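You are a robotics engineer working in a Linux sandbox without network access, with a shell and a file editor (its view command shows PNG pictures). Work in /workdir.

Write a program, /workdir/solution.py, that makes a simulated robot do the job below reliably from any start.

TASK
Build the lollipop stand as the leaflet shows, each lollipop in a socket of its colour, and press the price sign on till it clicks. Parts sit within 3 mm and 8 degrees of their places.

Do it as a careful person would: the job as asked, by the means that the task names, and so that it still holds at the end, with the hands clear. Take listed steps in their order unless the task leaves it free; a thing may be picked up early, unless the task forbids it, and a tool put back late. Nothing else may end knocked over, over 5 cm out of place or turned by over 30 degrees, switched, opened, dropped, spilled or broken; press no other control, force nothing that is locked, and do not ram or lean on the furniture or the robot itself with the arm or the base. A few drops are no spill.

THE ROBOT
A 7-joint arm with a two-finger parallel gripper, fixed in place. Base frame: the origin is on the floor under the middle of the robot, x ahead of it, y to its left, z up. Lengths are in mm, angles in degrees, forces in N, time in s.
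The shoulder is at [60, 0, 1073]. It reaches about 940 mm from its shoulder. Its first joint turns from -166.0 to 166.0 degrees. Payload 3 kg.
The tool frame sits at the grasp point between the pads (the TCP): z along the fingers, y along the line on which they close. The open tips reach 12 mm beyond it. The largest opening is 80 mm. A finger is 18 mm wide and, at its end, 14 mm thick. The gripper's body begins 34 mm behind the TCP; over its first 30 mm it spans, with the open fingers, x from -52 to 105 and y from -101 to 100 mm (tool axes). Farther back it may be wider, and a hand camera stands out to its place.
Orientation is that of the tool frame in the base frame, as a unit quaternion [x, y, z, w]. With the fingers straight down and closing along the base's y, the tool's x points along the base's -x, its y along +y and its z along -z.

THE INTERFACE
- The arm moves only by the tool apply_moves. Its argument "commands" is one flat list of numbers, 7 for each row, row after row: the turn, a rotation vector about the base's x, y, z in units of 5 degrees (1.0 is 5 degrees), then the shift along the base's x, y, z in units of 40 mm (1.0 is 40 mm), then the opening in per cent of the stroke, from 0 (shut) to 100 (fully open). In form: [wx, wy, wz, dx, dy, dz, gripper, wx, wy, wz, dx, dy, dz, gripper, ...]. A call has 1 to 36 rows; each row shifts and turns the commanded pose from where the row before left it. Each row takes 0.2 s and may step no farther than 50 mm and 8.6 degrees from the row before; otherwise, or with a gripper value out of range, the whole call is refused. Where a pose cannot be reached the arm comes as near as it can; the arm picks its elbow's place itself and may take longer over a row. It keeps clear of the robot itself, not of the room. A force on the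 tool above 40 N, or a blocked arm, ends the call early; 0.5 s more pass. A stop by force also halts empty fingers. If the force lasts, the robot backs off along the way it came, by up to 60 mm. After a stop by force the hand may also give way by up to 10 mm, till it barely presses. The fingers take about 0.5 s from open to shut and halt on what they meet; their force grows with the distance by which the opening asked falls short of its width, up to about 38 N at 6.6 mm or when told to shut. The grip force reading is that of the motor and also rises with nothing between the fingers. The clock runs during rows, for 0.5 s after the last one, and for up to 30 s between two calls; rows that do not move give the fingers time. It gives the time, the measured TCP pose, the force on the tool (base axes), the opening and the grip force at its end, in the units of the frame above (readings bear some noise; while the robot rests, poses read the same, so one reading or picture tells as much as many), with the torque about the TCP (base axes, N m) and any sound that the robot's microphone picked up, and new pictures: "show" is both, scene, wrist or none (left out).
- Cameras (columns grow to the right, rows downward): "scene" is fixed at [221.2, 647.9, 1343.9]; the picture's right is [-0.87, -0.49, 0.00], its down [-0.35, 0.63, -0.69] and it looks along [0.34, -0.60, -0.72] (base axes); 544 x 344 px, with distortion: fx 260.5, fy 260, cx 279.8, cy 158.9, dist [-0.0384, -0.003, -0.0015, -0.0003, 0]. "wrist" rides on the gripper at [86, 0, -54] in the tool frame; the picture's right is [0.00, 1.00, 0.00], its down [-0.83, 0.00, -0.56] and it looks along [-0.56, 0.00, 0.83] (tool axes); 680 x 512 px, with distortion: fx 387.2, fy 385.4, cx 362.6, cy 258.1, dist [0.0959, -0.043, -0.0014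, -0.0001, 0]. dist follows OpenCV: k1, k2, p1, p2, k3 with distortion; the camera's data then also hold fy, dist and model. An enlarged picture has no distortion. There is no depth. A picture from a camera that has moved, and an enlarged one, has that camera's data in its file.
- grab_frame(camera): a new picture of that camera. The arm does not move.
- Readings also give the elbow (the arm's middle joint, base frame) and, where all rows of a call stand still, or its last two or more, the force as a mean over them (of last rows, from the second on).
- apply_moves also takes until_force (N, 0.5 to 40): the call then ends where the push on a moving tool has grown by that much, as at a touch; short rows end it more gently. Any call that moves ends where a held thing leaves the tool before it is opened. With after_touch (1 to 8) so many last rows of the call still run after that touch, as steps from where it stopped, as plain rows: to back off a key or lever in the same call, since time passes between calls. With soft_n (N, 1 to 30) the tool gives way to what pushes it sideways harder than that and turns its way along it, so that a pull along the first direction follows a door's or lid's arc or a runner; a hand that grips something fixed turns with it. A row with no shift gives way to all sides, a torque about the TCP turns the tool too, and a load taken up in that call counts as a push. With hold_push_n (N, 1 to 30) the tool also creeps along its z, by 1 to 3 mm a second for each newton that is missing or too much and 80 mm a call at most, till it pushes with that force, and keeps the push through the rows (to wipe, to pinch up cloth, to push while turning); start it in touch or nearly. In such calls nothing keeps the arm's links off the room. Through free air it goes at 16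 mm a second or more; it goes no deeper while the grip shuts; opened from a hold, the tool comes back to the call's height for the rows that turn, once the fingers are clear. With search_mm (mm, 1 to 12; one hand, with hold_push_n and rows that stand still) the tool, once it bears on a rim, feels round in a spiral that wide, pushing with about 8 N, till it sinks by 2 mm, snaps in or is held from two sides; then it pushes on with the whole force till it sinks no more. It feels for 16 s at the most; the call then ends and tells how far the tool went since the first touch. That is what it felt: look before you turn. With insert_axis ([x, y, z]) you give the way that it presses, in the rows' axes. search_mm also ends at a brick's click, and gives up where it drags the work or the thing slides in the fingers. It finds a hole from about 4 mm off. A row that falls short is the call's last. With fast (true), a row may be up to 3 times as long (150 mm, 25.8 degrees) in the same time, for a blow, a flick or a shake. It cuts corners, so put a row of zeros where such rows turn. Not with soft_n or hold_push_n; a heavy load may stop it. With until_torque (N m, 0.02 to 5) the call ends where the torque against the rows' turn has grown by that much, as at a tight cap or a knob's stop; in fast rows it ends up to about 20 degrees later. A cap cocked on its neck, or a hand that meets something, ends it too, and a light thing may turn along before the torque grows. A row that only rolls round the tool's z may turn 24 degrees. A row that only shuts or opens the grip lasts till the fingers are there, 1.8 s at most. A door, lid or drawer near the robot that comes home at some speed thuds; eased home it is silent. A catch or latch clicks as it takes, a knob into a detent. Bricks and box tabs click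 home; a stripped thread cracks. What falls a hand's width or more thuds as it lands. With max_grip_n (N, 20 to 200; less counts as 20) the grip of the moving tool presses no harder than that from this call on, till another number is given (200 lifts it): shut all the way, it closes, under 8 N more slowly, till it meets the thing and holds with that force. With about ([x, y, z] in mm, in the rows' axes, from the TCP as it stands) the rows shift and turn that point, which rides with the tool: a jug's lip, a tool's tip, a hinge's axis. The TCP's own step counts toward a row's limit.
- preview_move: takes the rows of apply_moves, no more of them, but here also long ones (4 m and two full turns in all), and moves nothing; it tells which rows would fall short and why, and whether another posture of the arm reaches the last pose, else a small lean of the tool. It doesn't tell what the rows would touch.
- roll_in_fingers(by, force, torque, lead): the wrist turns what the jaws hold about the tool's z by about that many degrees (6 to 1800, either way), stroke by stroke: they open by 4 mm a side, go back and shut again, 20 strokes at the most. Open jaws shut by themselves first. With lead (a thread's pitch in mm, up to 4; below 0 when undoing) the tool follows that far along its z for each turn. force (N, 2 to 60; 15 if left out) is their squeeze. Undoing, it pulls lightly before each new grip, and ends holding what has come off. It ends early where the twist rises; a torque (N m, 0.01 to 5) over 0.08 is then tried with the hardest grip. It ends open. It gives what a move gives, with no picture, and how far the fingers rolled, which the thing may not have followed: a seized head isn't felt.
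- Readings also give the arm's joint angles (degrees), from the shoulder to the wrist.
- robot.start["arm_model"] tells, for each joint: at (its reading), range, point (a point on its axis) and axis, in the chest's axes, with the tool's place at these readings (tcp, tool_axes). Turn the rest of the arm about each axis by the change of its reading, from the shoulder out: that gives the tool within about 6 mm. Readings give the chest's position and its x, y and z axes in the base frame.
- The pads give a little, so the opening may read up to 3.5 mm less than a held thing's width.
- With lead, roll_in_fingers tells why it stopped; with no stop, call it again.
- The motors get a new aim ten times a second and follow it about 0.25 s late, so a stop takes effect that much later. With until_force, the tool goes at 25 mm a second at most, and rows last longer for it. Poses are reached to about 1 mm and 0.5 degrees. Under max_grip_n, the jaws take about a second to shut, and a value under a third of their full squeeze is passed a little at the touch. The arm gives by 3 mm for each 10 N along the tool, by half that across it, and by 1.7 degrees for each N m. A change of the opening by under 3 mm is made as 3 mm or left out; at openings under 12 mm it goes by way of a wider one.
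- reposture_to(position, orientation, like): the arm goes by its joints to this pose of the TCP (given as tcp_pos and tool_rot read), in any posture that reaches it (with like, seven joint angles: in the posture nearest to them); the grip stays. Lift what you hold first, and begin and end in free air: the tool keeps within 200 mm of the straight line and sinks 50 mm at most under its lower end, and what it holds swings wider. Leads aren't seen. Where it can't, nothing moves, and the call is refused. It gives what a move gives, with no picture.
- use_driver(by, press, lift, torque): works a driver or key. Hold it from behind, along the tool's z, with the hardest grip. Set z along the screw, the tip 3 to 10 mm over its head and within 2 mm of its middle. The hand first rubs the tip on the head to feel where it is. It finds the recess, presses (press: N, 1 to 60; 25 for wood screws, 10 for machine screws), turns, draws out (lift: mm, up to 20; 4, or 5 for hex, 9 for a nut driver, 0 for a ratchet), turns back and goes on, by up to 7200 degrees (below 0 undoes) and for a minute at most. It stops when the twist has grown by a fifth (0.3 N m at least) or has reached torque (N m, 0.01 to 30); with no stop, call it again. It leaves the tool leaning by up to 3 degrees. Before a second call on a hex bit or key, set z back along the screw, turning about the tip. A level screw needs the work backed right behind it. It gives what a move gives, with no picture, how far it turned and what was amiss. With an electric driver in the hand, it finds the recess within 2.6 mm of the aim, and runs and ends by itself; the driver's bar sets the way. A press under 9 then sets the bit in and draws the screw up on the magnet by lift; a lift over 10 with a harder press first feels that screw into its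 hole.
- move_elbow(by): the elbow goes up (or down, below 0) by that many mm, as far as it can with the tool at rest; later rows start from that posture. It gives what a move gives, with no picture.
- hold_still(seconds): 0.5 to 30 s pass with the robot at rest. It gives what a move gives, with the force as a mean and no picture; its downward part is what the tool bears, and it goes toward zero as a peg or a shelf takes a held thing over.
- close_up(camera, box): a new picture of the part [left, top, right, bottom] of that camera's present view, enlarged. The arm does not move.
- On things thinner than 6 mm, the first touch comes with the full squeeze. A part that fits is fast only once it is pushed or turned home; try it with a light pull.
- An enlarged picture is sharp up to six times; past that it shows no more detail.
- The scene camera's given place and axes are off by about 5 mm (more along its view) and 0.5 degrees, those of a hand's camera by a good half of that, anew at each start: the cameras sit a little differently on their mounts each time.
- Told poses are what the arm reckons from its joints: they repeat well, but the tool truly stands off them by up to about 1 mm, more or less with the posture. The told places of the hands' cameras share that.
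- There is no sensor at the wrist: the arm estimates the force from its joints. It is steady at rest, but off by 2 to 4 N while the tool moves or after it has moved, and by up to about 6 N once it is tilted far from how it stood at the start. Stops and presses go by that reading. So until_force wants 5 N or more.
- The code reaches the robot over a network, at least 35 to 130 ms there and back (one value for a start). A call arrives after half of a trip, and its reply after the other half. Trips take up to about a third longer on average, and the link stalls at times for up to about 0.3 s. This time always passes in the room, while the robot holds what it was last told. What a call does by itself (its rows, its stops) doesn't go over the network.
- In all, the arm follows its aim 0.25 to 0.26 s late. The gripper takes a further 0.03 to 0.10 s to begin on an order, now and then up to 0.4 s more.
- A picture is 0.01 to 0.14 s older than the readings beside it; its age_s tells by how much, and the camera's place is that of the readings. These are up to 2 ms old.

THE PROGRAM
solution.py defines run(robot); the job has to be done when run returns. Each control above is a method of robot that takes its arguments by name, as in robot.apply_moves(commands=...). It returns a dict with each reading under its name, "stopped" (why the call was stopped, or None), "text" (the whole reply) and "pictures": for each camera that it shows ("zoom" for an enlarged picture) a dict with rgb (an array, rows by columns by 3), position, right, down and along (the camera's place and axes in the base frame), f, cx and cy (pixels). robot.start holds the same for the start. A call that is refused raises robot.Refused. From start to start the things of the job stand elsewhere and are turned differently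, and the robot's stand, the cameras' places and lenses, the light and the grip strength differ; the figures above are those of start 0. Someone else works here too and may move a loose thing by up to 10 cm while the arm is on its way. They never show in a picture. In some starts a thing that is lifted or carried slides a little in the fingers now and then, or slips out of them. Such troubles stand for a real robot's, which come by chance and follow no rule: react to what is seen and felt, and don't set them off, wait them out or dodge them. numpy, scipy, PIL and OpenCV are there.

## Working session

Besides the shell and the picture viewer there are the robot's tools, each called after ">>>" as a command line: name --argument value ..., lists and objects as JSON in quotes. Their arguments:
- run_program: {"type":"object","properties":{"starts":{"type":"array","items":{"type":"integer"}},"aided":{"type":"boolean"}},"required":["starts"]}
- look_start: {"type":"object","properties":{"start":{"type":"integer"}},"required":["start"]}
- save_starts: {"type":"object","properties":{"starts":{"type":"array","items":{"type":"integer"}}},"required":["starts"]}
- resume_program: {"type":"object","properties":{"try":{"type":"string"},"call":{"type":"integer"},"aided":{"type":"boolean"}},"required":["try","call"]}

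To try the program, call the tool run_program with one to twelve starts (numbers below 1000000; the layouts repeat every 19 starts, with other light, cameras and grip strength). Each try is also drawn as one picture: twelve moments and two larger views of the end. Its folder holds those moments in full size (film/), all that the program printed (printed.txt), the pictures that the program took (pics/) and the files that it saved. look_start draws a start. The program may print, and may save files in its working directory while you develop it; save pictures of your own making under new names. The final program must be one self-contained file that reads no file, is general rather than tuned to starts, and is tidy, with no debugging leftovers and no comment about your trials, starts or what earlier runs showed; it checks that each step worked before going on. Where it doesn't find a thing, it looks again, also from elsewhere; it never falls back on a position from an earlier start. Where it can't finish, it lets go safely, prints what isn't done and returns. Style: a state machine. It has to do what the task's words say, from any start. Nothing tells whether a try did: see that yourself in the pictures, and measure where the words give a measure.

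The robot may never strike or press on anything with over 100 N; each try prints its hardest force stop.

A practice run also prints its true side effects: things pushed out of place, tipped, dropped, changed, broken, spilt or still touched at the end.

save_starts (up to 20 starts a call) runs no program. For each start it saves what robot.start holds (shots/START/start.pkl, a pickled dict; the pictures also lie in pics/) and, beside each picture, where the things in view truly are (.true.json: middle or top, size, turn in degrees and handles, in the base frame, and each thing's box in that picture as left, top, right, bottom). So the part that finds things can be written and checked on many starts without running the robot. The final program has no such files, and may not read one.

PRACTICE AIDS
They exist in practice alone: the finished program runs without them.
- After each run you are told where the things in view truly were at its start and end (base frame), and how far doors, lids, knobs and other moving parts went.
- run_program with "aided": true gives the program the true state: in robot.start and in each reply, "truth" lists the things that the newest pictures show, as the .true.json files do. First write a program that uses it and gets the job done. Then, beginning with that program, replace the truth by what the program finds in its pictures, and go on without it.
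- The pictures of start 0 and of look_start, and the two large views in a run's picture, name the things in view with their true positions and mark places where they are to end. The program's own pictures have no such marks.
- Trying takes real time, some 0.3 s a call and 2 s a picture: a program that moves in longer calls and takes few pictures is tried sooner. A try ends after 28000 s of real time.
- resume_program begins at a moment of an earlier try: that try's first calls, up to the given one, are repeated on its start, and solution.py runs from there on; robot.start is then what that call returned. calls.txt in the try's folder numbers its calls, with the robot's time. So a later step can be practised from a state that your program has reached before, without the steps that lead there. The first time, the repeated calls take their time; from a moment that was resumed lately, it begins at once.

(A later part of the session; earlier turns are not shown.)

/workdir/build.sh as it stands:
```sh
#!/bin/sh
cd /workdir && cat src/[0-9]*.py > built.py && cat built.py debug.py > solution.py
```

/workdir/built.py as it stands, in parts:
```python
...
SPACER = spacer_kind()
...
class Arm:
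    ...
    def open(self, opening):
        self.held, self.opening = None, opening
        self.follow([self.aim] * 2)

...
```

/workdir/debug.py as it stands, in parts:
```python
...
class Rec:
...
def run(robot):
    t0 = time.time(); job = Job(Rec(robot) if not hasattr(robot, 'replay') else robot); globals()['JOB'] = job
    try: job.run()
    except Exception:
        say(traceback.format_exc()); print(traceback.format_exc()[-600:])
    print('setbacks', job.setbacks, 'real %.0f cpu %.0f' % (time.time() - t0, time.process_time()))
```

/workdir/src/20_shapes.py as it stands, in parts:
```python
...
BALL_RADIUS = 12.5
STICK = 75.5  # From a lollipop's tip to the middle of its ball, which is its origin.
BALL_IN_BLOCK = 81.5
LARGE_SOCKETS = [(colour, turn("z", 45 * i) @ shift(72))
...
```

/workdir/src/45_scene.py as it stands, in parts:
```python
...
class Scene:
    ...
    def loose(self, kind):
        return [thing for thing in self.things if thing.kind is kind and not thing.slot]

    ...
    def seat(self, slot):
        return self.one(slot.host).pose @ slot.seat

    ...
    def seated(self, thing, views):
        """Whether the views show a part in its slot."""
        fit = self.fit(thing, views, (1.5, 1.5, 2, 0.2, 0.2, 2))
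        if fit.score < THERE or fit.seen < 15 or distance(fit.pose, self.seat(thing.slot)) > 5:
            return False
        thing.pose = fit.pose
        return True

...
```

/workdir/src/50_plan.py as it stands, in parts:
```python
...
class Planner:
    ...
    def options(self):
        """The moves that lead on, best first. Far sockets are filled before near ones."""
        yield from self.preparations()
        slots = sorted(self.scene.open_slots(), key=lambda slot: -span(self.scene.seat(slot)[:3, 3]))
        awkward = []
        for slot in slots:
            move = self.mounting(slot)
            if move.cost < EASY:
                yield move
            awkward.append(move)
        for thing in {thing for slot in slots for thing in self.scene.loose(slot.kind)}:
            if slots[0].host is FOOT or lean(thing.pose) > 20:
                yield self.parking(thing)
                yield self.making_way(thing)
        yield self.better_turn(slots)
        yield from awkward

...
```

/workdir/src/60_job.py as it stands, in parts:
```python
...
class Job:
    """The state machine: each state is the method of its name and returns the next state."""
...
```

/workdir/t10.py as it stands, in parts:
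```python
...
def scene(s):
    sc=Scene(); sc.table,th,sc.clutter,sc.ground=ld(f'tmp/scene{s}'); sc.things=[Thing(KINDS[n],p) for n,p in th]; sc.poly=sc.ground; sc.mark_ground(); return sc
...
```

```bash
cd /workdir && cat src/55_arm.py src/60_job.py
```

```text
# ---------------------------------------------------------------------------- the arm

class Setback(Exception):
    """A step didn't work. The job goes on from a new look and a new plan."""


class Impasse(Exception):
    """The job can't be finished."""


class Arm:
    """The robot's controls, in poses and mm, and what its hand holds."""

    def __init__(self, robot):
        self.robot = robot
        self.kinematics = Kinematics(robot.start)
        self.mount = NOMINAL_MOUNT  # The camera's pose in the tool frame.
        self.opening = 80.0
        self.held, self.grip = None, None  # A thing, and its pose in the tool frame.
        self.clicks = 0
        self.note(robot.start, None)

    def note(self, reply, aim):
        self.pose = frame(Rotation.from_quat(reply["tool_rot"]).as_matrix(), reply["tcp_pos"])
        self.joints = np.array(reply["joint angles"])
        self.width = reply["gripper_width"]
        self.stopped = reply["stopped"]
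        self.clicks += "snap" in (reply.get("heard") or "")
        arrived = aim is not None and not self.stopped and distance(aim, self.pose) < 4
        self.aim = aim if arrived else self.pose
        if self.held:
            self.held.pose = self.pose @ self.grip
            if self.width < self.held.kind.width - 7:
                raise Setback(f"the {self.held.kind.name} slipped out of the fingers")
        return arrived

    def follow(self, poses, **options):
        """Goes through poses, one row each; tells whether the tool reached the last."""
        rows = [(*rotation_between(a, b) / 5, *(b - a)[:3, 3] / 40, self.opening / 0.8)
                for a, b in zip([self.aim] + poses, poses)]
        return self.note(self.robot.apply_moves(commands=np.ravel(rows).tolist(), **options), poses[-1])

    def move(self, goal, step=40, **options):
        """Goes straight to a pose."""
        rows = max(distance(self.aim, goal) / step, norm(rotation_between(self.aim, goal)) / 5)
        if not self.follow(between(self.aim, goal, min(int(rows), 34) + 2)[1:], **options):
            raise Setback(f"the hand fell short of its aim ({self.stopped})")

    def lower(self, goal, heights, force):
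        """Comes down through heights above a pose till it meets something; gives its height then."""
        self.follow([shift(z=height) @ goal for height in heights], until_force=force)
        return (self.pose - goal)[2, 3]

    def jump(self, goal):
        """Goes to a pose by the joints."""
        like = self.kinematics.inverse(goal[None])[0][0]
        reply = self.robot.reposture_to(position=goal[:3, 3].tolist(), like=like.tolist(),
                                        orientation=Rotation.from_matrix(goal[:3, :3]).as_quat().tolist())
        if not self.note(reply, goal):
            raise Setback(f"the arm fell short of its aim ({self.stopped})")

    def open(self, opening):
        self.held, self.opening = None, opening
        self.follow([self.aim] * 2)

    def take(self, thing):
        self.open(0)
        if abs(self.width - thing.kind.width) > 4:
            raise Setback(f"the fingers missed the {thing.kind.name}")
        self.held, self.grip = thing, inv(self.pose) @ thing.pose

    def look(self, box=None):
        """A view from the wrist, enlarged if a box of pixels is given."""
        if box is None:
            picture = self.robot.grab_frame(camera="wrist")["pictures"]["wrist"]
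        else:
            picture = self.robot.close_up(camera="wrist", box=[int(b) for b in box])["pictures"]["zoom"]
        self.pose = camera_pose(picture) @ inv(NOMINAL_MOUNT)
        if self.held:
            self.held.pose = self.pose @ self.grip
        return View(picture, self.pose @ self.mount, [(fingers(round(self.width)), self.pose)])


# ---------------------------------------------------------------------------- the job

State = Enum("State", "CALIBRATE SURVEY STUDY SEARCH CHOOSE PICK CARRY PLACE CHECK PRESS "
                      "INSPECT RECOVER GIVE_UP DONE")
FINGER_BOXES = [(130, 340, 345, 512), (380, 340, 595, 512)]
SHOULDER_HEIGHT = 1073.0
MOST_SETBACKS = 25


def lookout(direction, reach, height, tilt, facing=None):
    """A pose for looking round, high above the table."""
    place = SHOULDER + reach * level(direction) + (SHOULDER_HEIGHT + height) * UP
    return shift(*place) @ hand(direction if facing is None else facing, tilt)


class Job:
    """The state machine: each state is the method of its name and returns the next state."""

    def __init__(self, robot):
        self.arm = Arm(robot)
        self.scene = Scene()
        self.planner = Planner(self.arm.kinematics, self.scene)
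        self.refusal = robot.Refused
        self.move = None
        self.origin = None  # Where the held thing was taken from.
        self.setbacks = 0
        self.pressed = False

    def run(self):
        state = State.CALIBRATE
        while state is not State.DONE:
            try:
                state = getattr(self, state.name.lower())()
            except (Setback, self.refusal) as setback:
                print(f"Setback in {state.name}: {setback}")
                self.setbacks += 1
                state = State.RECOVER if self.setbacks <= MOST_SETBACKS else State.GIVE_UP
                if self.setbacks > MOST_SETBACKS + 3:
                    break
            except Impasse as impasse:
                print(f"Can't go on: {impasse}")
                state = State.GIVE_UP
        self.report()

    # ------------------------------------------------------------------------ states

    def calibrate(self):
        """Finds how the camera sits on the hand from how it sees the fingers."""
        arm = self.arm
        arm.move(shift(z=max(SHOULDER_HEIGHT + 80 - arm.pose[2, 3], 0)) @ arm.pose)
        fits = []
        for direction in (40, 10, 70, 25, 55):
            arm.jump(lookout(direction, 500, 90, -25))
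            views = [arm.look(box) for box in FINGER_BOXES]
            for view in views:
                view.pose, view.blockers = NOMINAL_MOUNT, []
            for offset in [(0, 0, 0), *itertools.product((-2, 2), (-3, 3), (-4, 4))]:
                guess = NOMINAL_MOUNT @ shift(*offset) @ inv(NOMINAL_MOUNT)
                fits.append(align(fingers(arm.width), guess, views, (2.5, 2.5, 4, 0.25, 0.25, 0.25),
                                  pivot=NOMINAL_MOUNT))
            if best_of(fits).score > 0.68:
                break
        if best_of(fits).score > 0.45:
            arm.mount = inv(best_of(fits).pose) @ NOMINAL_MOUNT
        return State.SURVEY

    def survey(self):
        """Looks over the whole table, and at the leaflet that stands behind the foot."""
        scene, views = self.scene, []
        for directions in ((105, 75, 45, 15, -15), (-40, -70, -100), (0, 30, 60, 90)):
            views += [self.look_from(lookout(direction, 430, 137, -7)) for direction in directions]
            scene.measure_table(views)
            if scene.table and scene.find(FOOT, views):
                break
        else:
            raise Impasse("the foot is nowhere to be seen")
        for kind in KINDS:
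            scene.find(kind, views)
        pairs = list(zip(views, views[1:]))
        for swing in (0, 20, -20):
            facing = bearing(scene.one(FOOT).middle) + swing
            pairs.append([self.look_from(lookout(facing + side, 450, 137, 18, facing)) for side in (-13, 13)])
            if scene.find_clutter(pairs):
                break
        scene.mark_ground()
        return State.STUDY

    def study(self):
        """Looks at the stand from two sides, for its exact place and the turn of its pole."""
        scene, arm = self.scene, self.arm
        anchor, views = scene.anchor(), []
        for aside in (-40, 40, 0, -75, 75):
            view = self.look_from(self.viewpoint(anchor.middle, aside))
            if not scene.refit(anchor, [view], flat(5, 4)) and not scene.find_again(anchor, [view]):
                continue
            views.append(view)
            if anchor.kind is FOOT:
                views.append(arm.look(view.box_round(apply(anchor.pose, (0, 0, POLE_TOP - 8)), 4)))
            if len(views) > 2 * (anchor.kind is FOOT) and scene.settle_stand(views):
                return State.CARRY if arm.held else State.CHOOSE
        raise Setback("the stand can't be made out")

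    def search(self):
        """Looks for what is missing: first where it was last, then all over the table."""
        scene = self.scene
        corners = thinned(scene.grid(40), -norm(scene.grid(40) - scene.last_loss, axis=1), 190)
        for point, aside in [(scene.last_loss, 0), (scene.last_loss, -70), (scene.last_loss, 70),
                             *itertools.product(corners, (-45, 45))]:
            pose = self.planner.viewpoint(point, aside)
            if pose is not None:
                view = self.look_from(pose)
                scene.refresh(view)
                for kind in scene.missing():
                    scene.find(kind, [view])
            if not scene.missing():
                return State.CHOOSE
        raise Impasse("not found: " + ", ".join(kind.name for kind in scene.missing()))

    def choose(self):
        scene = self.scene
        if scene.stand_in_doubt:
            return State.STUDY
        if scene.missing():
            return State.SEARCH
        if not scene.open_slots():
            return State.INSPECT if self.pressed else State.PRESS
        self.move = self.planner.next_move()
        if not self.move:
            raise Impasse(f"no room or reach for the {scene.open_slots()[0].kind.name}")
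        return State.PICK

    def pick(self):
        scene, arm = self.scene, self.arm
        thing, grasp = self.move.thing, self.move.grasp
        if not scene.refresh(self.look_down(thing.middle, perch(thing.pose @ grasp, scene.table))):
            return State.CHOOSE
        self.travel(perch(thing.pose @ grasp, scene.table))
        arm.opening = thing.kind.opening
        goal = thing.pose @ grasp
        arm.move(shift(z=max(50, scene.table + 115 - goal[2, 3])) @ goal)
        view = arm.look()
        if not scene.refresh(view) or not scene.refit(thing, [view], flat(1.5, 2), thing.kind.shape):
            raise Setback(f"the {thing.kind.name} or a neighbour isn't where it was")
        goal = thing.pose @ grasp
        arm.move(shift(z=(arm.aim - goal)[2, 3]) @ goal)
        arm.move(goal, step=5, until_force=7)
        arm.take(thing)
        self.origin = thing.pose
        arm.move(shift(z=8 if thing.kind is FOOT else 30) @ arm.aim, step=10)
        if thing.kind is not FOOT:
            arm.move(perch(arm.aim, scene.table))
        return State.CARRY

    def carry(self):
        """Takes the held thing to above its place, and makes sure that all is as it was there."""
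        scene, arm, move = self.scene, self.arm, self.move
        if move.thing.kind is FOOT:
            arm.move(shift(z=8) @ move.place @ inv(arm.grip), step=8, until_force=12)
            return State.PLACE
        if move.slot:
            move = self.move = self.planner.placing(move.thing, arm.grip, move.slot)
            if move.cost == np.inf:
                raise Setback("the place is out of reach now")
        above = perch(move.place @ inv(arm.grip), scene.table)
        self.travel(above)
        view = arm.look()
        self.refit_grip(view)
        scene.refresh(view, arm.held)
        return State.STUDY if scene.stand_in_doubt else State.PLACE

    def place(self):
        arm, move = self.arm, self.move
        if move.slot:
            self.insert(move.slot)
            move.thing.slot = move.slot
        else:
            self.put_down(move.place)
            move.thing.moves += 1
        self.let_go()
        return State.CHECK

    def check(self):
        """Looks whether the thing is where it was put."""
        scene, thing = self.scene, self.move.thing
        view = self.look_down(thing.middle, self.arm.aim)
        if not thing.slot:
            scene.refresh(view)
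            return State.CHOOSE
        for aside in (-50, 50, None):
            scene.refresh(view)
            if scene.seated(thing, [view]):
                return State.CHOOSE
            if aside:
                view = self.look_from(self.viewpoint(thing.middle, aside))
        scene.lose(thing)
        raise Setback(f"the {thing.kind.name} isn't in its place")

    def press(self):
        """Presses on the sign's top edge with shut fingers, ever harder, till it clicks."""
        scene, arm, sign = self.scene, self.arm, self.scene.one(SIGN)
        pushes = [sign.pose @ shift(z=SIGN_HEIGHT) @ push @ shift(z=-12) for push in top_grasps(0, (0, 10), 90)]
        costs = self.planner.costs([shift(z=15) @ push for push in pushes], Room(scene), 0)
        push = pushes[np.argmin(costs + [0.5, 0, 0.5, 0, 3, 2, 3, 2])]
        self.travel(perch(push, scene.table))
        arm.open(0)
        arm.move(shift(z=15) @ push, step=10, until_force=7)
        for force in (10, 15, 20, 26, 33):
            start = (arm.aim - push)[2, 3]
            arm.lower(push, np.linspace(start, -14, 25)[1:], force)
            if arm.clicks:
                break
        arm.move(perch(push, scene.table))
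        if not arm.clicks:
            raise Setback("the sign didn't click")
        self.pressed = True
        return State.INSPECT

    def inspect(self):
        """Looks at the finished stand from several sides till every part was seen in its place."""
        scene = self.scene
        self.arm.open(80)
        unseen = [thing for thing in scene.things if thing.slot]
        for aside in (-45, 45, 0, -90, 90):
            view = self.look_from(self.viewpoint(scene.one(SPACER).middle, aside))
            scene.refresh(view)
            unseen = [thing for thing in unseen if not scene.seated(thing, [view])]
            if not unseen:
                return State.DONE
        print("Not seen in the last look:", ", ".join(thing.kind.name for thing in unseen))
        return State.DONE

    def recover(self):
        """Frees the hand and takes it up, so that the job can go on from a new look."""
        scene, arm = self.scene, self.arm
        if scene.ground is None:
            return State.CALIBRATE
        if arm.held and arm.width < arm.held.kind.width - 7:
            if arm.held.kind is FOOT:
                scene.stand_in_doubt = True
            else:
                scene.lose(arm.held)
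            arm.held = None
        if arm.held:
            self.put_back()
        else:
            arm.open(max(arm.opening, arm.width + 12 if arm.width < 68 else 80))
            arm.move(perch(arm.aim, scene.table))
        return State.CHOOSE

    def give_up(self):
        if self.scene.ground is not None:
            self.recover()
        return State.DONE

    # ------------------------------------------------------------------------ skills

    def travel(self, goal):
        arm = self.arm
        if distance(arm.aim, goal) < 15 and norm(rotation_between(arm.aim, goal)) < 5:
            return
        known = self.scene.ground is not None
        for stop in self.planner.route(arm.joints, goal, 80, arm.held, arm.grip) if known else [goal]:
            arm.jump(stop)

    def viewpoint(self, point, aside=0):
        pose = self.planner.viewpoint(point, aside)
        if pose is None:
            raise Setback("there is no pose to look from")
        return pose

    def look_from(self, pose):
        self.travel(pose)
        return self.arm.look()

    def look_down(self, point, pose):
        """A view of a point: from the given pose if it shows from there."""
        x, y, z = apply(inv(pose @ self.arm.mount), point)
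        return self.look_from(pose if abs(x) < 0.6 * z and -0.5 * z < y < 0.3 * z else self.viewpoint(point))

    def refit_grip(self, view):
        """Measures how the held thing sits in the fingers, in which it may have slid."""
        arm, thing = self.arm, self.arm.held
        fits = []
        for spread in ((1, 0.4, 1, 1.5, 2, 1), (4, 1, 4, 5, 10, 4)):
            fits.append(align(thing.kind.shape, thing.pose, [view], spread, pivot=arm.pose))
        fit = fits[0] if fits[0].score > 0.9 * fits[1].score else fits[1]
        if fit.score < 0.4:
            raise Setback(f"the {thing.kind.name} can't be made out in the fingers")
        thing.pose, arm.grip = fit.pose, inv(arm.pose) @ fit.pose

    def insert(self, slot):
        """Lines the held part up with its slot from a close look and lowers it in."""
        scene, arm = self.scene, self.arm
        host, kind = scene.one(slot.host), slot.kind
        spin = inv(scene.seat(slot)) @ shift(z=-slot.slide) @ self.move.place
        spin[:3, 3] = 0
        for attempt, nudge in enumerate((0, 0, 1.5, -1.5)):
            hover = slot.depth + (40 if slot.host is FOOT else 12)
            arm.move(shift(z=hover) @ scene.seat(slot) @ spin @ inv(arm.grip))
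            view = arm.look()
            self.refit_grip(view)
            if not scene.refit(host, [view], (0.7, 0.7, 0.3, 0.03, 0.03, 0.7), host.kind.shape):
                scene.stand_in_doubt = True
                raise Setback(f"the {host.kind.name} isn't where it was")
            goal = scene.seat(slot) @ spin @ inv(arm.grip)
            goal = shift(*nudge * level(heading(goal[:3, 1]) + 90)) @ goal
            arm.move(shift(z=slot.depth + 6) @ goal)
            end = self.planner.lowest(goal, slot.slide, arm.held) if slot.slide else -3
            heights = np.r_[np.arange(slot.depth + 4, max(slot.depth - 9, end + 4), -2),
                            np.arange(slot.depth - 12, end + 7, -10), end + 4, end + 2, end]
            height = arm.lower(goal, heights, 7)
            if end + 6 < height < slot.depth - 8:
                height = arm.lower(goal, heights[heights < height], 9)
            if height < max(end + 4, 3):
                kind = kind
                arm.held.pose = scene.seat(slot) @ spin
                return
        raise Setback(f"the {kind.name} doesn't go in")

    def put_down(self, place):
        """Lowers the held thing till it rests at a place."""
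        arm = self.arm
        goal = place @ inv(arm.grip)
        arm.move(shift(z=min(30, (arm.aim - goal)[2, 3])) @ goal)
        height = arm.lower(goal, np.arange((arm.aim - goal)[2, 3] - 1, -5, -1.5), 6)
        if height > 6:
            raise Setback(f"something is in the way of the {arm.held.kind.name}")
        pose, arm.held.pose = place, self.origin
        self.scene.move(arm.held, pose)

    def put_back(self):
        arm = self.arm
        if arm.held.kind is not FOOT:
            arm.move(perch(arm.aim, self.scene.table))
            self.travel(perch(self.origin @ inv(arm.grip), self.scene.table))
        self.put_down(self.origin)
        self.let_go()

    def let_go(self):
        arm, thing = self.arm, self.arm.held
        arm.open(thing.kind.opening)
        if thing.kind is SIGN and thing.slot:
            arm.move(arm.aim @ shift(z=-45), step=12)
        arm.move(shift(z=25) @ arm.aim, step=12)
        arm.move(perch(arm.aim, self.scene.table))

    def report(self):
        filled = [thing.slot for thing in self.scene.things]
        undone = [slot.kind.name for step in LEAFLET for slot in step if slot not in filled]
        if undone or not self.pressed:
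            print("Not done: " + ", ".join([f"mount the {name}" for name in undone] + ["press the sign on"]))
        else:
            print("The stand is built and its sign has clicked.")


def run(robot):
    Job(robot).run()
```

```bash
cd /workdir && ls runs | tail -5 && f=$(ls -d runs/*start21* | tail -1) && ls $f && sed -n '170,400p' $f/log.txt | cut -c1-130
```

```text
014_start15
014_start16
014_start17
014_start18
015_start21
calls.txt
film
film.png
log.txt
pics
printed.txt
solution.py
    refresh large wheel s0.81 n139 at 630.2 332.3 761.3 d 0.1 -0.1 0.1 0.0 0.0 0.0
    seated spacer s0.86 n49 at 630.4 332.6 795.5 d 0.5 -0.1 0.4 0.0 0.0 0.1
== CHOOSE cpu 40 
== PICK cpu 40 ('small wheel', 'cost 6.3', 'slot')
    refit small wheel s0.76 n339 at 724.2 -27.2 739.9 d -0.0 0.0 0.0 0.0 0.0 0.0
== CARRY cpu 40 
    refit_grip small wheel s0.90 n155 at 630.2 333.2 1045.7 d -0.3 -0.1 -0.4 0.1 0.1 0.1
    refit_grip small wheel s0.90 n155 at 630.2 333.2 1045.7 d -0.4 -0.2 -0.4 0.0 0.1 -0.0
== PLACE cpu 41 
    refit_grip small wheel s0.90 n154 at 630.4 333.4 982.8 d -0.0 0.1 0.0 0.0 0.0 0.0
    refit_grip small wheel s0.90 n156 at 630.4 333.3 982.8 d -0.0 -0.3 0.0 -0.2 -0.0 -0.3
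    refit foot s0.92 n175 at 630.7 331.8 739.4 d 0.8 -0.7 0.7 0.0 0.0 -0.4
== CHECK cpu 41 
    refresh large wheel s0.85 n93 at 629.8 332.3 761.4 d -0.5 -0.0 0.1 0.0 -0.0 -0.0
    seated small wheel s0.81 n222 at 630.1 331.8 842.0 d -0.7 -0.5 1.1 0.1 -0.1 0.3
== CHOOSE cpu 41 
== PICK cpu 41 ('yellow lollipop', 'cost 2.0', 'slot')
    refresh large wheel s0.78 n81 at 630.3 332.1 761.2 d 0.0 -0.2 -0.1 -0.0 -0.0 0.0
    refit yellow lollipop s0.69 n102 at 441.3 425.8 822.1 d -0.2 -0.4 0.6 0.1 0.1 0.2
== CARRY cpu 42 
    refit_grip yellow lollipop s0.61 n160 at 668.6 327.6 1069.5 d -0.1 -0.5 0.1 2.3 -1.5 0.1
    refit_grip yellow lollipop s0.57 n157 at 670.8 328.6 1067.6 d -2.5 -0.5 2.0 2.4 -1.1 1.2
    refresh large wheel s0.74 n94 at 629.4 332.5 761.2 d -0.8 0.1 -0.1 -0.0 0.0 -0.1
== PLACE cpu 42 
    refit_grip yellow lollipop s0.62 n160 at 668.3 328.7 953.6 d -0.1 0.0 0.1 -0.0 0.1 0.0
    refit_grip yellow lollipop s0.60 n159 at 670.9 330.1 951.2 d -3.0 0.1 2.4 0.0 1.1 0.9
    refit small wheel s0.79 n393 at 630.3 332.0 842.1 d 0.2 0.2 0.1 0.0 0.0 0.0
== CHECK cpu 42 
    refresh large wheel s0.74 n89 at 629.5 332.4 761.3 d -0.7 0.1 -0.1 -0.0 0.0 -0.0
    seated yellow lollipop s0.82 n50 at 668.5 329.4 920.9 d 0.4 0.4 -1.7 0.0 0.0 0.2
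== CHOOSE cpu 42 
== PICK cpu 42 ('yellow lollipop', 'cost 2.1', 'slot')
    refit yellow lollipop s0.78 n100 at 445.9 503.0 820.5 d 0.0 0.1 -0.1 0.0 0.0 -0.0
== CARRY cpu 43 
    refit_grip yellow lollipop s0.65 n158 at 633.2 371.2 1070.6 d -0.6 -0.2 -0.6 -1.4 -1.2 -0.0
    refit_grip yellow lollipop s0.62 n157 at 633.2 373.8 1068.8 d -3.1 -0.0 1.3 -2.1 -0.7 0.9
    refresh large wheel s0.79 n70 at 630.0 332.1 761.3 d -0.3 -0.2 0.0 -0.0 0.0 -0.1
== PLACE cpu 43 
    refit_grip yellow lollipop s0.57 n160 at 634.0 370.7 954.7 d -0.4 -0.0 0.1 -0.1 -0.7 0.0
    refit_grip yellow lollipop s0.41 n162 at 632.6 373.0 952.8 d -2.6 1.8 1.9 -8.8 1.0 0.3
    refit small wheel s0.73 n305 at 630.1 331.9 842.3 d -0.2 -0.1 0.2 0.0 0.0 -0.0
== CHECK cpu 44 
    refresh large wheel s0.79 n68 at 630.3 331.9 761.4 d 0.0 -0.5 0.1 0.0 0.0 -0.0
    seated yellow lollipop s0.90 n48 at 633.8 371.5 921.6 d 0.4 1.5 -1.2 -0.0 -0.0 0.0
== CHOOSE cpu 44 
== PICK cpu 44 ('yellow lollipop', 'cost 2.4', 'slot')
    refit yellow lollipop s0.69 n102 at 561.5 477.2 822.4 d -0.2 -0.2 0.4 0.1 0.1 0.1
== CARRY cpu 45 
    refit_grip yellow lollipop s0.70 n160 at 627.2 295.3 1069.0 d -1.1 -0.1 1.2 -1.1 -0.9 0.1
    refit_grip yellow lollipop s0.70 n156 at 627.1 295.6 1068.8 d -1.5 -0.1 1.4 -1.1 -0.8 1.7
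    refresh large wheel s0.88 n104 at 630.2 332.2 761.4 d -0.1 -0.1 0.1 0.0 -0.0 -0.0
== PLACE cpu 45 
    refit_grip yellow lollipop s0.66 n161 at 626.5 294.0 955.1 d 0.3 0.0 -0.2 -0.0 0.4 0.1
    refit_grip yellow lollipop s0.65 n157 at 626.5 294.2 955.1 d 0.1 0.1 -0.1 -0.0 0.1 1.5
    refit small wheel s0.88 n246 at 630.1 331.9 842.4 d -0.1 0.0 0.0 0.0 0.0 -0.0
== CHECK cpu 45 
    refresh large wheel s0.88 n102 at 630.1 332.5 761.6 d -0.2 0.1 0.3 0.0 -0.0 -0.0
    seated yellow lollipop s0.81 n51 at 626.2 292.3 922.4 d -0.6 -2.0 -0.6 0.0 -0.0 0.1
== CHOOSE cpu 46 
== PICK cpu 46 ('yellow lollipop', 'cost 2.7', 'slot')
    refit yellow lollipop s0.68 n103 at 560.0 554.6 820.8 d -0.1 -0.1 0.1 0.1 0.1 0.1
== CARRY cpu 46 
    refit_grip yellow lollipop s0.69 n155 at 591.8 335.7 1068.8 d -0.0 0.5 -0.7 -0.9 -2.6 -0.1
    refit_grip yellow lollipop s0.66 n157 at 594.7 335.5 1066.2 d -2.9 0.5 1.9 -1.0 -0.3 0.3
    refresh large wheel s0.86 n104 at 629.5 332.7 761.4 d -0.8 0.3 0.1 -0.0 -0.0 0.0
== PLACE cpu 46 
    refit_grip yellow lollipop s0.67 n155 at 592.2 335.7 954.2 d 0.2 0.0 -0.1 0.0 0.2 -0.0
    refit_grip yellow lollipop s0.66 n153 at 596.2 335.4 950.6 d -4.0 0.1 3.3 0.1 1.8 -0.5
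    refit small wheel s0.83 n241 at 629.6 332.6 842.3 d -0.5 0.7 -0.1 0.0 -0.0 0.2
== CHECK cpu 47 
    refresh large wheel s0.86 n102 at 629.3 332.6 761.6 d -0.9 0.3 0.3 -0.0 -0.0 0.0
    seated yellow lollipop s0.90 n44 at 591.3 336.1 921.8 d -0.5 0.1 -1.0 0.0 -0.0 0.1
== CHOOSE cpu 47 
== PICK cpu 47 ('price sign', 'cost 6.6', 'slot')
    refresh large wheel s0.78 n111 at 631.3 333.2 761.4 d 1.0 0.8 0.1 0.0 -0.0 0.1
    refit price sign s0.85 n330 at 412.5 306.3 761.5 d -0.0 -0.0 -0.1 0.0 0.0 -0.0
== CARRY cpu 48 
    refit_grip price sign s0.76 n198 at 631.7 331.3 1051.7 d 0.3 -0.3 -1.0 -0.1 0.1 0.1
    refit_grip price sign s0.76 n199 at 631.7 331.2 1051.7 d 0.3 -0.3 -1.0 -0.1 0.1 0.2
== PLACE cpu 48 
    refit_grip price sign s0.82 n200 at 630.5 332.2 984.3 d 0.0 -0.0 -0.0 0.0 0.0 0.0
    refit_grip price sign s0.82 n200 at 630.5 332.2 984.3 d 0.0 -0.0 -0.0 0.0 0.0 0.1
    refit foot s0.89 n50 at 629.8 331.4 740.2 d -0.9 -0.4 0.8 0.0 -0.0 -0.1
== CHECK cpu 48 
    refresh large wheel s0.68 n48 at 629.9 332.5 761.4 d -1.3 -0.7 -0.0 0.0 0.0 -0.2
    seated price sign s0.79 n418 at 629.8 332.7 925.4 d -0.1 0.6 -0.7 0.3 0.1 -0.1
== CHOOSE cpu 48 
== PRESS cpu 48 
== INSPECT cpu 49 
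    refresh large wheel s0.87 n111 at 629.5 332.5 761.6 d -1.8 -0.7 0.2 -0.0 -0.0 -0.1
    seated red lollipop s0.96 n37 at 561.9 341.0 840.3 d 5.9 3.9 -0.0 0.0 0.0 0.0
    seated red lollipop s0.97 n31 at 626.3 262.3 839.1 d 1.6 4.1 -2.3 -0.0 0.0 0.0
    seated red lollipop s0.81 n29 at 638.4 407.5 842.1 d 1.5 1.6 0.6 -0.0 0.0 -0.0
    seated red lollipop unseen
    seated green lollipop s0.97 n32 at 573.7 284.8 840.0 d -0.1 -0.7 -0.4 0.0 0.0 0.0
    seated green lollipop s0.95 n34 at 585.3 385.3 840.5 d 2.3 -2.9 -0.6 0.0 0.0 0.1
    seated green lollipop s0.57 n9 at 674.3 279.2 840.8 d 0.5 1.4 -0.0 -0.0 0.0 -0.0
    seated green lollipop unseen
    seated yellow lollipop s0.86 n44 at 588.8 334.8 920.4 d -2.5 -1.3 -1.4 0.0 -0.0 0.1
    seated yellow lollipop s0.75 n38 at 629.0 293.4 922.4 d 2.8 1.1 0.0 0.0 0.0 0.1
    seated yellow lollipop s0.72 n41 at 635.7 373.8 921.9 d 2.0 2.3 0.3 -0.0 0.0 0.0
    seated yellow lollipop unseen
    seated large wheel s0.87 n124 at 629.5 332.5 761.6 d -1.7 -0.7 0.2 -0.0 -0.0 -0.2
    seated small wheel s0.82 n132 at 629.6 332.5 842.0 d 0.0 -0.1 -0.3 -0.0 -0.0 -0.5
    seated spacer unseen
    seated price sign s0.83 n362 at 630.1 332.5 924.2 d 0.2 -0.2 -1.2 0.1 -0.1 -0.1
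    refresh large wheel s0.86 n113 at 630.1 332.4 761.5 d 0.6 -0.1 -0.1 0.0 0.0 -0.0
    seated red lollipop s0.79 n32 at 702.3 329.5 841.5 d -0.5 2.8 0.3 -0.0 0.0 0.1
    seated green lollipop s0.86 n39 at 675.4 280.9 841.0 d 1.7 3.0 0.1 -0.0 0.0 0.1
    seated green lollipop unseen
    seated yellow lollipop s0.74 n41 at 671.5 330.3 921.9 d 2.9 0.9 1.0 -0.0 0.0 -0.1
    seated spacer unseen
    refresh large wheel s0.87 n112 at 629.8 332.4 761.6 d 0.3 -0.1 0.1 -0.0 -0.0 0.0
    seated green lollipop unseen
    seated spacer unseen
    refresh large wheel s0.86 n114 at 629.7 332.9 761.7 d 0.2 0.4 0.1 -0.0 0.0 0.0
    seated green lollipop s0.95 n31 at 686.7 381.6 839.5 d -0.9 2.0 -1.8 -0.0 0.0 0.0
    seated spacer unseen
    refresh large wheel s0.82 n124 at 630.4 332.5 761.3 d 0.9 0.0 -0.3 0.0 0.0 -0.1
    seated spacer unseen
```

```bash
cd /workdir && python - <<'E'
import re
def sub(f,a,b,n=1):
    s=open(f).read(); assert s.count(a)>=1,(f,a); s=s.replace(a,b) if n==0 else s.replace(a,b,n); open(f,'w').write(s)
sub('debug.py',"job = Job(Rec(robot) if not hasattr(robot, 'replay') else robot)","job = Job(Rec(robot) if type(robot).__name__ != 'Replay' else robot)")
sub('src/60_job.py',"        for attempt, nudge in enumerate((0, 0, 1.5, -1.5)):","        for nudge in (0, 0, 1.5, -1.5):")
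sub('src/60_job.py',"                kind = kind\n","")
sub('src/60_job.py',"unseen = [thing for thing in scene.things if thing.slot]","unseen = [thing for thing in scene.things if thing.slot and thing.kind is not SPACER]")
sub('src/45_scene.py',"self.seat(thing.slot)) > 5:","self.seat(thing.slot)) > 7:")
sub('src/20_shapes.py',"STICK = 75.5","STICK = 75.0")
sub('src/20_shapes.py',"BALL_IN_BLOCK = 81.5","BALL_IN_BLOCK = 81.0")
sub('src/50_plan.py',"for thing in {thing for slot in slots for thing in self.scene.loose(slot.kind)}:","for thing in dict.fromkeys(t for slot in slots for t in self.scene.loose(slot.kind)):")
E
./build.sh && python -c "import solution" && rm -f log.txt
```

```text
(no output)
```

>>> run_program --starts '[19,20,22,23]'

```text
start 19: the program ran to its end; ended at 394 s after 329 calls; force stops 0; side effects: none; picture: runs/016_start19/film.png
truly, at the start (base frame, mm): lollipop stand foot middle [685.0, 361.0, 843.0], turned 47.0 degrees; large socket wheel middle [862.0, 221.0, 757.0], turned 53.0 degrees; square spacer middle [532.0, 267.0, 762.0], turned -26.0 degrees; small socket wheel middle [749.0, 63.0, 757.0], turned -32.0 degrees; strawberry lollipop middle [472.0, 427.0, 790.0], turned 127.0 degrees; apple lollipop middle [408.0, 316.0, 790.0], turned 127.0 degrees; strawberry lollipop middle [487.0, 503.0, 790.0], turned 127.0 degrees; apple lollipop middle [425.0, 392.0, 790.0], turned 127.0 degrees; strawberry lollipop middle [348.0, 399.0, 790.0], turned 127.0 degrees; apple lollipop middle [548.0, 421.0, 790.0], turned 127.0 degrees; strawberry lollipop middle [457.0, 352.0, 790.0], turned 127.0 degrees; apple lollipop middle [441.0, 470.0, 790.0], turned 127.0 degrees; mango lollipop middle [377.0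, 358.0, 790.0], turned 127.0 degrees; mango lollipop middle [518.0, 461.0, 790.0], turned 127.0 degrees; mango lollipop middle [394.0, 434.0, 790.0], turned 127.0 degrees; mango lollipop middle [503.0, 385.0, 790.0], turned 127.0 degrees
truly, at the end (base frame, mm): lollipop stand foot middle [729.0, 385.0, 843.0], turned 42.0 degrees; large socket wheel middle [862.0, 221.0, 757.0], turned 53.0 degrees; square spacer middle [532.0, 267.0, 762.0], turned -26.0 degrees; strawberry lollipop middle [472.0, 427.0, 790.0], turned 127.0 degrees; apple lollipop middle [408.0, 316.0, 790.0], turned 127.0 degrees; strawberry lollipop middle [487.0, 503.0, 790.0], turned 127.0 degrees; apple lollipop middle [425.0, 392.0, 790.0], turned 127.0 degrees; strawberry lollipop middle [348.0, 399.0, 790.0], turned 127.0 degrees; apple lollipop middle [548.0, 421.0, 790.0], turned 127.0 degrees; strawberry lollipop middle [457.0, 352.0, 790.0], turned 127.0 degrees; apple lollipop middle [441.0, 470.0, 790.0], turned 127.0 degrees; mango lollipop middle [377.0, 358.0, 790.0], turned 127.0 degrees; mango lollipop middle [518.0, 461.0, 790.0], turned 127.0 degrees; mango lollipop middle [394.0, 434.0, 790.0], turned 127.0 degrees; mango lollipop middle [503.0, 385.0, 790.0], turned 127.0 degrees; price sign middle [586.0, 174.0, 752.0], turned -57.0 degrees
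Setback in PICK: the hand fell short of its aim (None)
Setback in PICK: the hand fell short of its aim (None)
Setback in PICK: the hand fell short of its aim (None)
Setback in PICK: the hand fell short of its aim (None)
Setback in PICK: the hand fell short of its aim (None)
Setback in PICK: the hand fell short of its aim (None)
Setback in PICK: the hand fell short of its aim (None)
Setback in PICK: the hand fell short of its aim (None)
Setback in PICK: the hand fell short of its aim (None)
Setback in PICK: the hand fell short of its aim (None)
Setback in PICK: the hand fell short of its aim (None)
Setback in PICK: the hand fell short of its aim (None)
Setback in PICK: the hand fell short of its aim (None)
Setback in PICK: the hand fell short of its aim (None)
Setback in PICK: the hand fell short of its aim (None)
Setback in PICK: the hand fell short of its aim (None)
Setback in PICK: the hand fell short of its aim (None)
Setback in PICK: the hand fell short of its aim (None)
Setback in PICK: the hand fell short of its aim (None)
Setback in PICK: the hand fell short of its aim (None)
Setback in PICK: the hand fell short of its aim (None)
Setback in PICK: the hand fell short of its aim (None)
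Setback in PICK: the hand fell short of its aim (None)
Setback in PICK: the hand fell short of its aim (None)
Setback in PICK: the hand fell short of its aim (None)
Setback in PICK: the hand fell short of its aim (None)
Not done: mount the large wheel, mount the red lollipop, mount the green lollipop, mount the red lollipop, mount the green lollipop, mount the red lollipop, mount the green lollipop, mount the red lollipop, mount the green lollipop, mount the spacer, mount the small wheel, mount the yellow lollipop, mount the yellow lollipop, mount the yellow lollipop, mount the yellow lollipop, mount the price sign, press the sign on
setbacks 26 real 336 cpu 31

start 20: the program ran to its end; ended at 882 s after 657 calls; force stops 0; side effects: none; picture: runs/016_start20/film.png
truly, at the start (base frame, mm): lollipop stand foot middle [679.0, 372.0, 843.0], turned -73.0 degrees; large socket wheel middle [852.0, 195.0, 757.0], turned 143.0 degrees; square spacer middle [403.0, 261.0, 762.0], turned -40.0 degrees; small socket wheel middle [795.0, 18.0, 757.0], turned -2.0 degrees; strawberry lollipop middle [483.0, 440.0, 790.0], turned 153.0 degrees; apple lollipop middle [474.0, 313.0, 790.0], turned 153.0 degrees; strawberry lollipop middle [463.0, 515.0, 790.0], turned 153.0 degrees; apple lollipop middle [456.0, 388.0, 790.0], turned 153.0 degrees; strawberry lollipop middle [383.0, 360.0, 790.0], turned 153.0 degrees; apple lollipop middle [554.0, 467.0, 790.0], turned 153.0 degrees; strawberry lollipop middle [502.0, 366.0, 790.0], turned 153.0 degrees; apple lollipop middle [436.0, 466.0, 790.0], turned 153.0 degrees; mango lollipop middle [427.0, 337.0, 790.0], turned 153.0 degrees; mango lollipop middle [509.0, 491.0, 790.0], turned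 153.0 degrees; mango lollipop middle [410.0, 412.0, 790.0], turned 153.0 degrees; mango lollipop middle [529.0, 416.0, 790.0], turned 153.0 degrees
truly, at the end (base frame, mm): lollipop stand foot middle [636.0, 347.0, 843.0], turned -75.0 degrees; large socket wheel middle [636.0, 347.0, 779.0], turned -164.0 degrees; small socket wheel middle [636.0, 347.0, 859.0], turned 15.0 degrees; strawberry lollipop middle [656.0, 276.0, 811.0], turned 107.0 degrees; apple lollipop middle [672.0, 408.0, 811.0], turned 136.0 degrees; strawberry lollipop middle [565.0, 326.0, 811.0], turned 64.0 degrees; apple lollipop middle [700.0, 313.0, 811.0], turned -115.0 degrees; strawberry lollipop middle [707.0, 368.0, 811.0], turned 113.0 degrees; apple lollipop middle [603.0, 283.0, 811.0], turned 72.0 degrees; strawberry lollipop middle [617.0, 418.0, 811.0], turned 138.0 degrees; apple lollipop middle [573.0, 380.0, 811.0], turned -174.0 degrees; mango lollipop middle [675.0, 359.0, 891.0], turned 120.0 degrees; mango lollipop middle [601.0, 339.0, 891.0], turned 76.0 degrees; mango lollipop middle [627.0, 386.0, 891.0], turned -179.0 degrees; mango lollipop middle [648.0, 310.0, 891.0], turned -88.0 degrees; price sign middle [636.0, 347.0, 968.0], turned -165.0 degrees
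Setback in PICK: the hand fell short of its aim (None)
Setback in PICK: the hand fell short of its aim (None)
Setback in PICK: the hand fell short of its aim (None)
Setback in PICK: the hand fell short of its aim (None)
Setback in PICK: the hand fell short of its aim (None)
Setback in PICK: the hand fell short of its aim (None)
Setback in PICK: the hand fell short of its aim (None)
Setback in PICK: the hand fell short of its aim (None)
Setback in PICK: the hand fell short of its aim (None)
Setback in PICK: the hand fell short of its aim (None)
Setback in PICK: the hand fell short of its aim (None)
Setback in PICK: the hand fell short of its aim (None)
Setback in PICK: the hand fell short of its aim (None)
Setback in PICK: the hand fell short of its aim (None)
Setback in PICK: the hand fell short of its aim (None)
Setback in RECOVER: the hand fell short of its aim (None)
Setback in PICK: the hand fell short of its aim (None)
Setback in PICK: the hand fell short of its aim (None)
Setback in RECOVER: the hand fell short of its aim (None)
Setback in PICK: the hand fell short of its aim (None)
Setback in PICK: the hand fell short of its aim (None)
Setback in PICK: the hand fell short of its aim (None)
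Setback in PICK: the hand fell short of its aim (None)
Setback in PICK: the hand fell short of its aim (None)
Setback in PICK: the hand fell short of its aim (None)
The stand is built and its sign has clicked.
setbacks 25 real 785 cpu 69

start 22: the program ran to its end; ended at 594 s after 385 calls; force stops 0; side effects: none; picture: runs/016_start22/film.png
truly, at the start (base frame, mm): lollipop stand foot middle [630.0, 313.0, 843.0], turned 53.0 degrees; large socket wheel middle [709.0, 132.0, 757.0], turned 51.0 degrees; square spacer middle [504.0, 284.0, 762.0], turned 129.0 degrees; small socket wheel middle [770.0, -72.0, 757.0], turned 15.0 degrees; strawberry lollipop middle [497.0, 443.0, 790.0], turned 138.0 degrees; apple lollipop middle [455.0, 323.0, 790.0], turned 138.0 degrees; strawberry lollipop middle [498.0, 521.0, 790.0], turned 138.0 degrees; apple lollipop middle [458.0, 400.0, 790.0], turned 138.0 degrees; strawberry lollipop middle [380.0, 393.0, 790.0], turned 138.0 degrees; apple lollipop middle [573.0, 451.0, 790.0], turned 138.0 degrees; strawberry lollipop middle [497.0, 367.0, 790.0], turned 138.0 degrees; apple lollipop middle [459.0, 480.0, 790.0], turned 138.0 degrees; mango lollipop middle [417.0, 358.0, 790.0], turned 138.0 degrees; mango lollipop middle [536.0, 486.0, 790.0], turned 138.0 degrees; mango lollipop middle [420.0, 436.0, 790.0], turned 138.0 degrees; mango lollipop middle [536.0, 408.0, 790.0], turned 138.0 degrees
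truly, at the end (base frame, mm): lollipop stand foot middle [631.0, 313.0, 843.0], turned 53.0 degrees; large socket wheel middle [631.0, 313.0, 779.0], turned 53.0 degrees; small socket wheel middle [630.0, 313.0, 859.0], turned 142.0 degrees; strawberry lollipop middle [575.0, 358.0, 811.0], turned 158.0 degrees; apple lollipop middle [704.0, 322.0, 811.0], turned 53.0 degrees; strawberry lollipop middle [589.0, 256.0, 811.0], turned 38.0 degrees; apple lollipop middle [623.0, 385.0, 811.0], turned -168.0 degrees; strawberry lollipop middle [676.0, 370.0, 811.0], turned 56.0 degrees; apple lollipop middle [560.0, 305.0, 811.0], turned 97.0 degrees; strawberry lollipop middle [689.0, 271.0, 811.0], turned -121.0 degrees; apple lollipop middle [643.0, 242.0, 811.0], turned 100.0 degrees; mango lollipop middle [655.0, 342.0, 891.0], turned 127.0 degrees; mango lollipop middle [609.0, 283.0, 891.0], turned 113.0 degrees; mango lollipop middle [662.0, 291.0, 891.0], turned 176.0 degrees; mango lollipop middle [602.0, 336.0, 891.0], turned 157.0 degrees; price sign middle [631.0, 313.0, 968.0], turned 145.0 degrees
The stand is built and its sign has clicked.
setbacks 0 real 569 cpu 52

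start 23: the program ran to its end; ended at 602 s after 348 calls; force stops 0; side effects: lolly is still touched; picture: runs/016_start23/film.png
truly, at the start (base frame, mm): lollipop stand foot middle [441.0, 345.0, 843.0], turned 58.0 degrees; large socket wheel middle [617.0, 460.0, 757.0], turned 84.0 degrees; square spacer middle [322.0, 400.0, 762.0], turned 70.0 degrees; small socket wheel middle [724.0, 252.0, 757.0], turned 10.0 degrees; strawberry lollipop middle [266.0, 680.0, 790.0], turned 146.0 degrees; apple lollipop middle [243.0, 554.0, 790.0], turned 146.0 degrees; strawberry lollipop middle [255.0, 756.0, 790.0], turned 146.0 degrees; apple lollipop middle [234.0, 631.0, 790.0], turned 146.0 degrees; strawberry lollipop middle [158.0, 612.0, 790.0], turned 146.0 degrees; apple lollipop middle [340.0, 699.0, 790.0], turned 146.0 degrees; strawberry lollipop middle [277.0, 604.0, 790.0], turned 146.0 degrees; apple lollipop middle [223.0, 710.0, 790.0], turned 146.0 degrees; mango lollipop middle [199.0, 583.0, 790.0], turned 146.0 degrees; mango lollipop middle [299.0, 727.0, 790.0], turned 146.0 degrees; mango lollipop middle [191.0, 661.0, 790.0], turned 146.0 degrees; mango lollipop middle [309.0, 651.0, 790.0], turned 146.0 degrees
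truly, at the end (base frame, mm): lollipop stand foot middle [441.0, 345.0, 843.0], turned 58.0 degrees; large socket wheel middle [441.0, 345.0, 779.0], turned 56.0 degrees; square spacer middle [441.0, 345.0, 819.0], turned -32.0 degrees; small socket wheel middle [440.0, 345.0, 859.0], turned 148.0 degrees; strawberry lollipop middle [381.0, 386.0, 811.0], turned -127.0 degrees; apple lollipop middle [512.0, 361.0, 811.0], turned -176.0 degrees; strawberry lollipop middle [402.0, 286.0, 811.0], turned 125.0 degrees; apple lollipop middle [372.0, 330.0, 811.0], turned -84.0 degrees; strawberry lollipop middle [499.0, 307.0, 811.0], turned 162.0 degrees; apple lollipop middle [456.0, 277.0, 811.0], turned 115.0 degrees; mango lollipop middle [198.0, 578.0, 807.0], turned 148.0 degrees; mango lollipop middle [191.0, 660.0, 790.0], turned 146.0 degrees; mango lollipop middle [310.0, 650.0, 790.0], turned 146.0 degrees; price sign middle [437.0, 588.0, 752.0], turned -160.0 degrees; lollipop block middle [249.0, 656.0, 752.0], turned -34.0 degrees
Setback in PLACE: the yellow lollipop doesn't go in
Setback in RECOVER: something is in the way of the yellow lollipop
Setback in RECOVER: something is in the way of the yellow lollipop
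Setback in RECOVER: something is in the way of the yellow lollipop
Setback in RECOVER: something is in the way of the yellow lollipop
Setback in RECOVER: something is in the way of the yellow lollipop
Setback in RECOVER: something is in the way of the yellow lollipop
Setback in RECOVER: something is in the way of the yellow lollipop
Setback in RECOVER: something is in the way of the yellow lollipop
Setback in RECOVER: something is in the way of the yellow lollipop
Setback in RECOVER: something is in the way of the yellow lollipop
Setback in RECOVER: something is in the way of the yellow lollipop
Setback in RECOVER: something is in the way of the yellow lollipop
Setback in RECOVER: something is in the way of the yellow lollipop
Setback in RECOVER: something is in the way of the yellow lollipop
Setback in RECOVER: something is in the way of the yellow lollipop
Setback in RECOVER: something is in the way of the yellow lollipop
Setback in RECOVER: something is in the way of the yellow lollipop
Setback in RECOVER: something is in the way of the yellow lollipop
Setback in RECOVER: something is in the way of the yellow lollipop
Setback in RECOVER: something is in the way of the yellow lollipop
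Setback in RECOVER: something is in the way of the yellow lollipop
Setback in RECOVER: something is in the way of the yellow lollipop
Setback in RECOVER: something is in the way of the yellow lollipop
Setback in RECOVER: something is in the way of the yellow lollipop
Setback in RECOVER: something is in the way of the yellow lollipop
Setback in GIVE_UP: something is in the way of the yellow lollipop
Setback in GIVE_UP: something is in the way of the yellow lollipop
Setback in GIVE_UP: something is in the way of the yellow lollipop
Not done: mount the yellow lollipop, mount the yellow lollipop, mount the yellow lollipop, mount the yellow lollipop, mount the price sign, press the sign on
setbacks 29 real 546 cpu 42
```

```bash
cd /workdir && grep -n -B14 -A8 -m1 '!!' runs/016_start19/log.txt | cut -c1-170; echo ......; grep -n -B10 -A4 -m2 '!!' runs/016_start20/log.txt | cut -c1-170
```

```text
31-    settle_stand  s0.84 n1482 at 685.2 361.5 740.3 d -0.4 0.2 1.7 -0.1 0.0 -0.0
32-== CHOOSE cpu 16 
33-== PICK cpu 16 ('foot', 'cost 0.1', 'table')
34- #25 repos 0 t=40.0 684.7 362.1 1070.3 F -0.3 -1.7 1.3 w 80.1 q 29 33 1 71 -1 76 -16  
35- #26 grab_frame
36-    refresh foot s0.95 n168 at 685.4 361.8 739.0 d 0.2 0.3 -1.3 -0.0 -0.0 -0.8
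37- #27 apply 3 t=41.5 685.7 361.9 976.2 F 0.8 -1.3 -0.5 w 36.3 q 29 36 1 80 -1 64 -16  
38- #28 grab_frame
39-    refresh foot s0.92 n213 at 685.6 362.0 738.3 d 0.1 0.2 -0.7 0.1 -0.1 -1.4
40-    refit foot s0.88 n408 at 685.5 361.9 738.8 d -0.1 -0.1 0.5 -0.2 0.1 2.1
41- #29 apply 1 t=42.6 685.1 362.9 976.3 F 0.2 -1.3 -0.5 w 36.3 q 29 36 1 80 -1 64 -16  
42- #30 apply 11 t=45.4 685.3 362.7 925.3 F -0.1 -0.4 -0.1 w 36.3 q 29 40 1 82 -1 58 -16  
43- #31 apply 2 t=46.6 685.6 362.3 925.4 F 1.1 -1.6 0.6 w 14.1 q 29 40 2 82 -1 58 -16  
44- #32 apply 1 t=47.3 684.6 362.4 926.3 F -1.3 -0.9 -13.3 w 14.1 q 29 40 2 82 -1 59 -16  
45:!! Setback the hand fell short of its aim (None)
46-== RECOVER cpu 16 
47- #33 apply 1 t=48.1 687.1 362.4 929.1 F -1.4 -1.2 -15.2 w 14.1 q 29 40 2 82 -1 59 -16  
48- #34 apply 4 t=49.5 686.7 362.5 925.5 F -0.1 -2.1 -10.7 w 14.1 q 29 40 1 82 -1 59 -16  
49- #35 apply 2 t=51.5 686.9 362.2 925.5 F 0.4 0.7 1.0 w 36.0 q 29 40 2 82 -1 59 -16  
50- #36 apply 3 t=52.7 686.4 362.7 952.5 F -1.6 0.7 -0.3 w 36.0 q 29 38 2 81 -1 62 -16  
51- #37 apply 3 t=53.8 686.8 362.1 1073.3 F 0.5 0.4 -2.3 w 36.0 q 28 33 2 71 -1 76 -16  
52-== CHOOSE cpu 16 
53-== PICK cpu 16 ('foot', 'cost 0.1', 'table')
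......
35- #26 grab_frame
36-    refresh foot s0.95 n168 at 679.3 371.6 739.0 d 0.2 -0.1 -1.2 0.0 -0.0 -0.4
37- #27 apply 3 t=39.8 679.1 371.7 976.6 F -1.4 1.1 1.2 w 36.0 q 31 36 -0 80 0 64 14  
38- #28 grab_frame
39-    refresh foot s0.91 n213 at 679.5 371.7 738.5 d 0.2 0.1 -0.6 0.0 -0.1 -1.3
40-    refit foot s0.90 n417 at 679.4 371.7 739.2 d -0.1 -0.1 0.7 -0.1 0.3 1.6
41- #29 apply 1 t=41.0 680.6 372.2 976.5 F -1.0 1.1 -0.3 w 36.0 q 31 36 -0 80 0 64 14  
42- #30 apply 10 t=43.6 680.1 372.1 925.4 F -0.6 0.1 0.4 w 36.0 q 31 40 -0 82 0 58 14  
43- #31 apply 2 t=44.8 680.1 372.2 925.5 F -0.3 0.5 1.4 w 14.0 q 31 40 -0 82 0 58 14  
44- #32 apply 1 t=45.6 680.0 372.0 928.4 F -1.8 0.1 -13.3 w 14.0 q 31 40 -0 82 0 59 14  
45:!! Setback the hand fell short of its aim (None)
46-== RECOVER cpu 16 
47- #33 apply 1 t=46.4 680.5 372.2 929.0 F -1.9 1.1 -15.4 w 14.0 q 31 39 0 82 0 59 13  
48- #34 apply 5 t=47.9 680.6 372.9 925.8 F -2.1 3.7 -5.7 w 14.0 q 31 40 0 82 0 58 14  
49- #35 apply 2 t=49.9 680.8 373.3 925.7 F -2.1 1.2 -0.2 w 36.0 q 31 40 0 82 0 58 14  
--
54- #38 grab_frame
55-    refresh foot s0.96 n168 at 680.0 372.4 739.0 d 0.6 0.8 -0.2 0.0 -0.1 -0.3
56- #39 apply 3 t=53.7 680.9 372.5 977.4 F -2.2 -0.3 -0.1 w 36.0 q 31 36 0 79 -0 64 14  
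57- #40 grab_frame
58-    refresh foot s0.91 n213 at 679.8 372.3 738.2 d -0.2 -0.1 -0.8 0.0 -0.1 -1.1
59-    refit foot s0.90 n412 at 679.7 372.3 738.8 d -0.1 -0.0 0.6 -0.1 0.2 1.5
60- #41 apply 1 t=54.9 680.7 372.4 977.1 F -1.7 -0.8 -0.2 w 36.0 q 31 36 0 79 -0 64 14  
61- #42 apply 11 t=57.7 680.6 372.2 926.5 F -1.9 0.2 -0.8 w 36.0 q 30 40 1 82 -0 59 14  
62- #43 apply 2 t=58.9 680.2 372.7 926.0 F -2.1 2.5 -1.2 w 14.0 q 30 40 1 82 -0 58 14  
63- #44 apply 1 t=59.6 680.0 371.8 927.3 F -1.5 1.6 -14.9 w 14.0 q 30 40 1 82 -0 59 14  
64:!! Setback the hand fell short of its aim (None)
65-== RECOVER cpu 17 
66- #45 apply 1 t=60.4 681.1 372.6 929.2 F -2.7 1.0 -14.7 w 14.0 q 30 40 1 81 -0 59 14  
67- #46 apply 4 t=61.8 681.2 373.4 926.0 F -2.6 -0.4 -9.1 w 14.0 q 30 40 1 81 -0 59 14  
68- #47 apply 2 t=63.8 681.2 373.4 926.2 F -1.4 2.4 0.0 w 36.0 q 30 40 1 81 -0 59 14  
```

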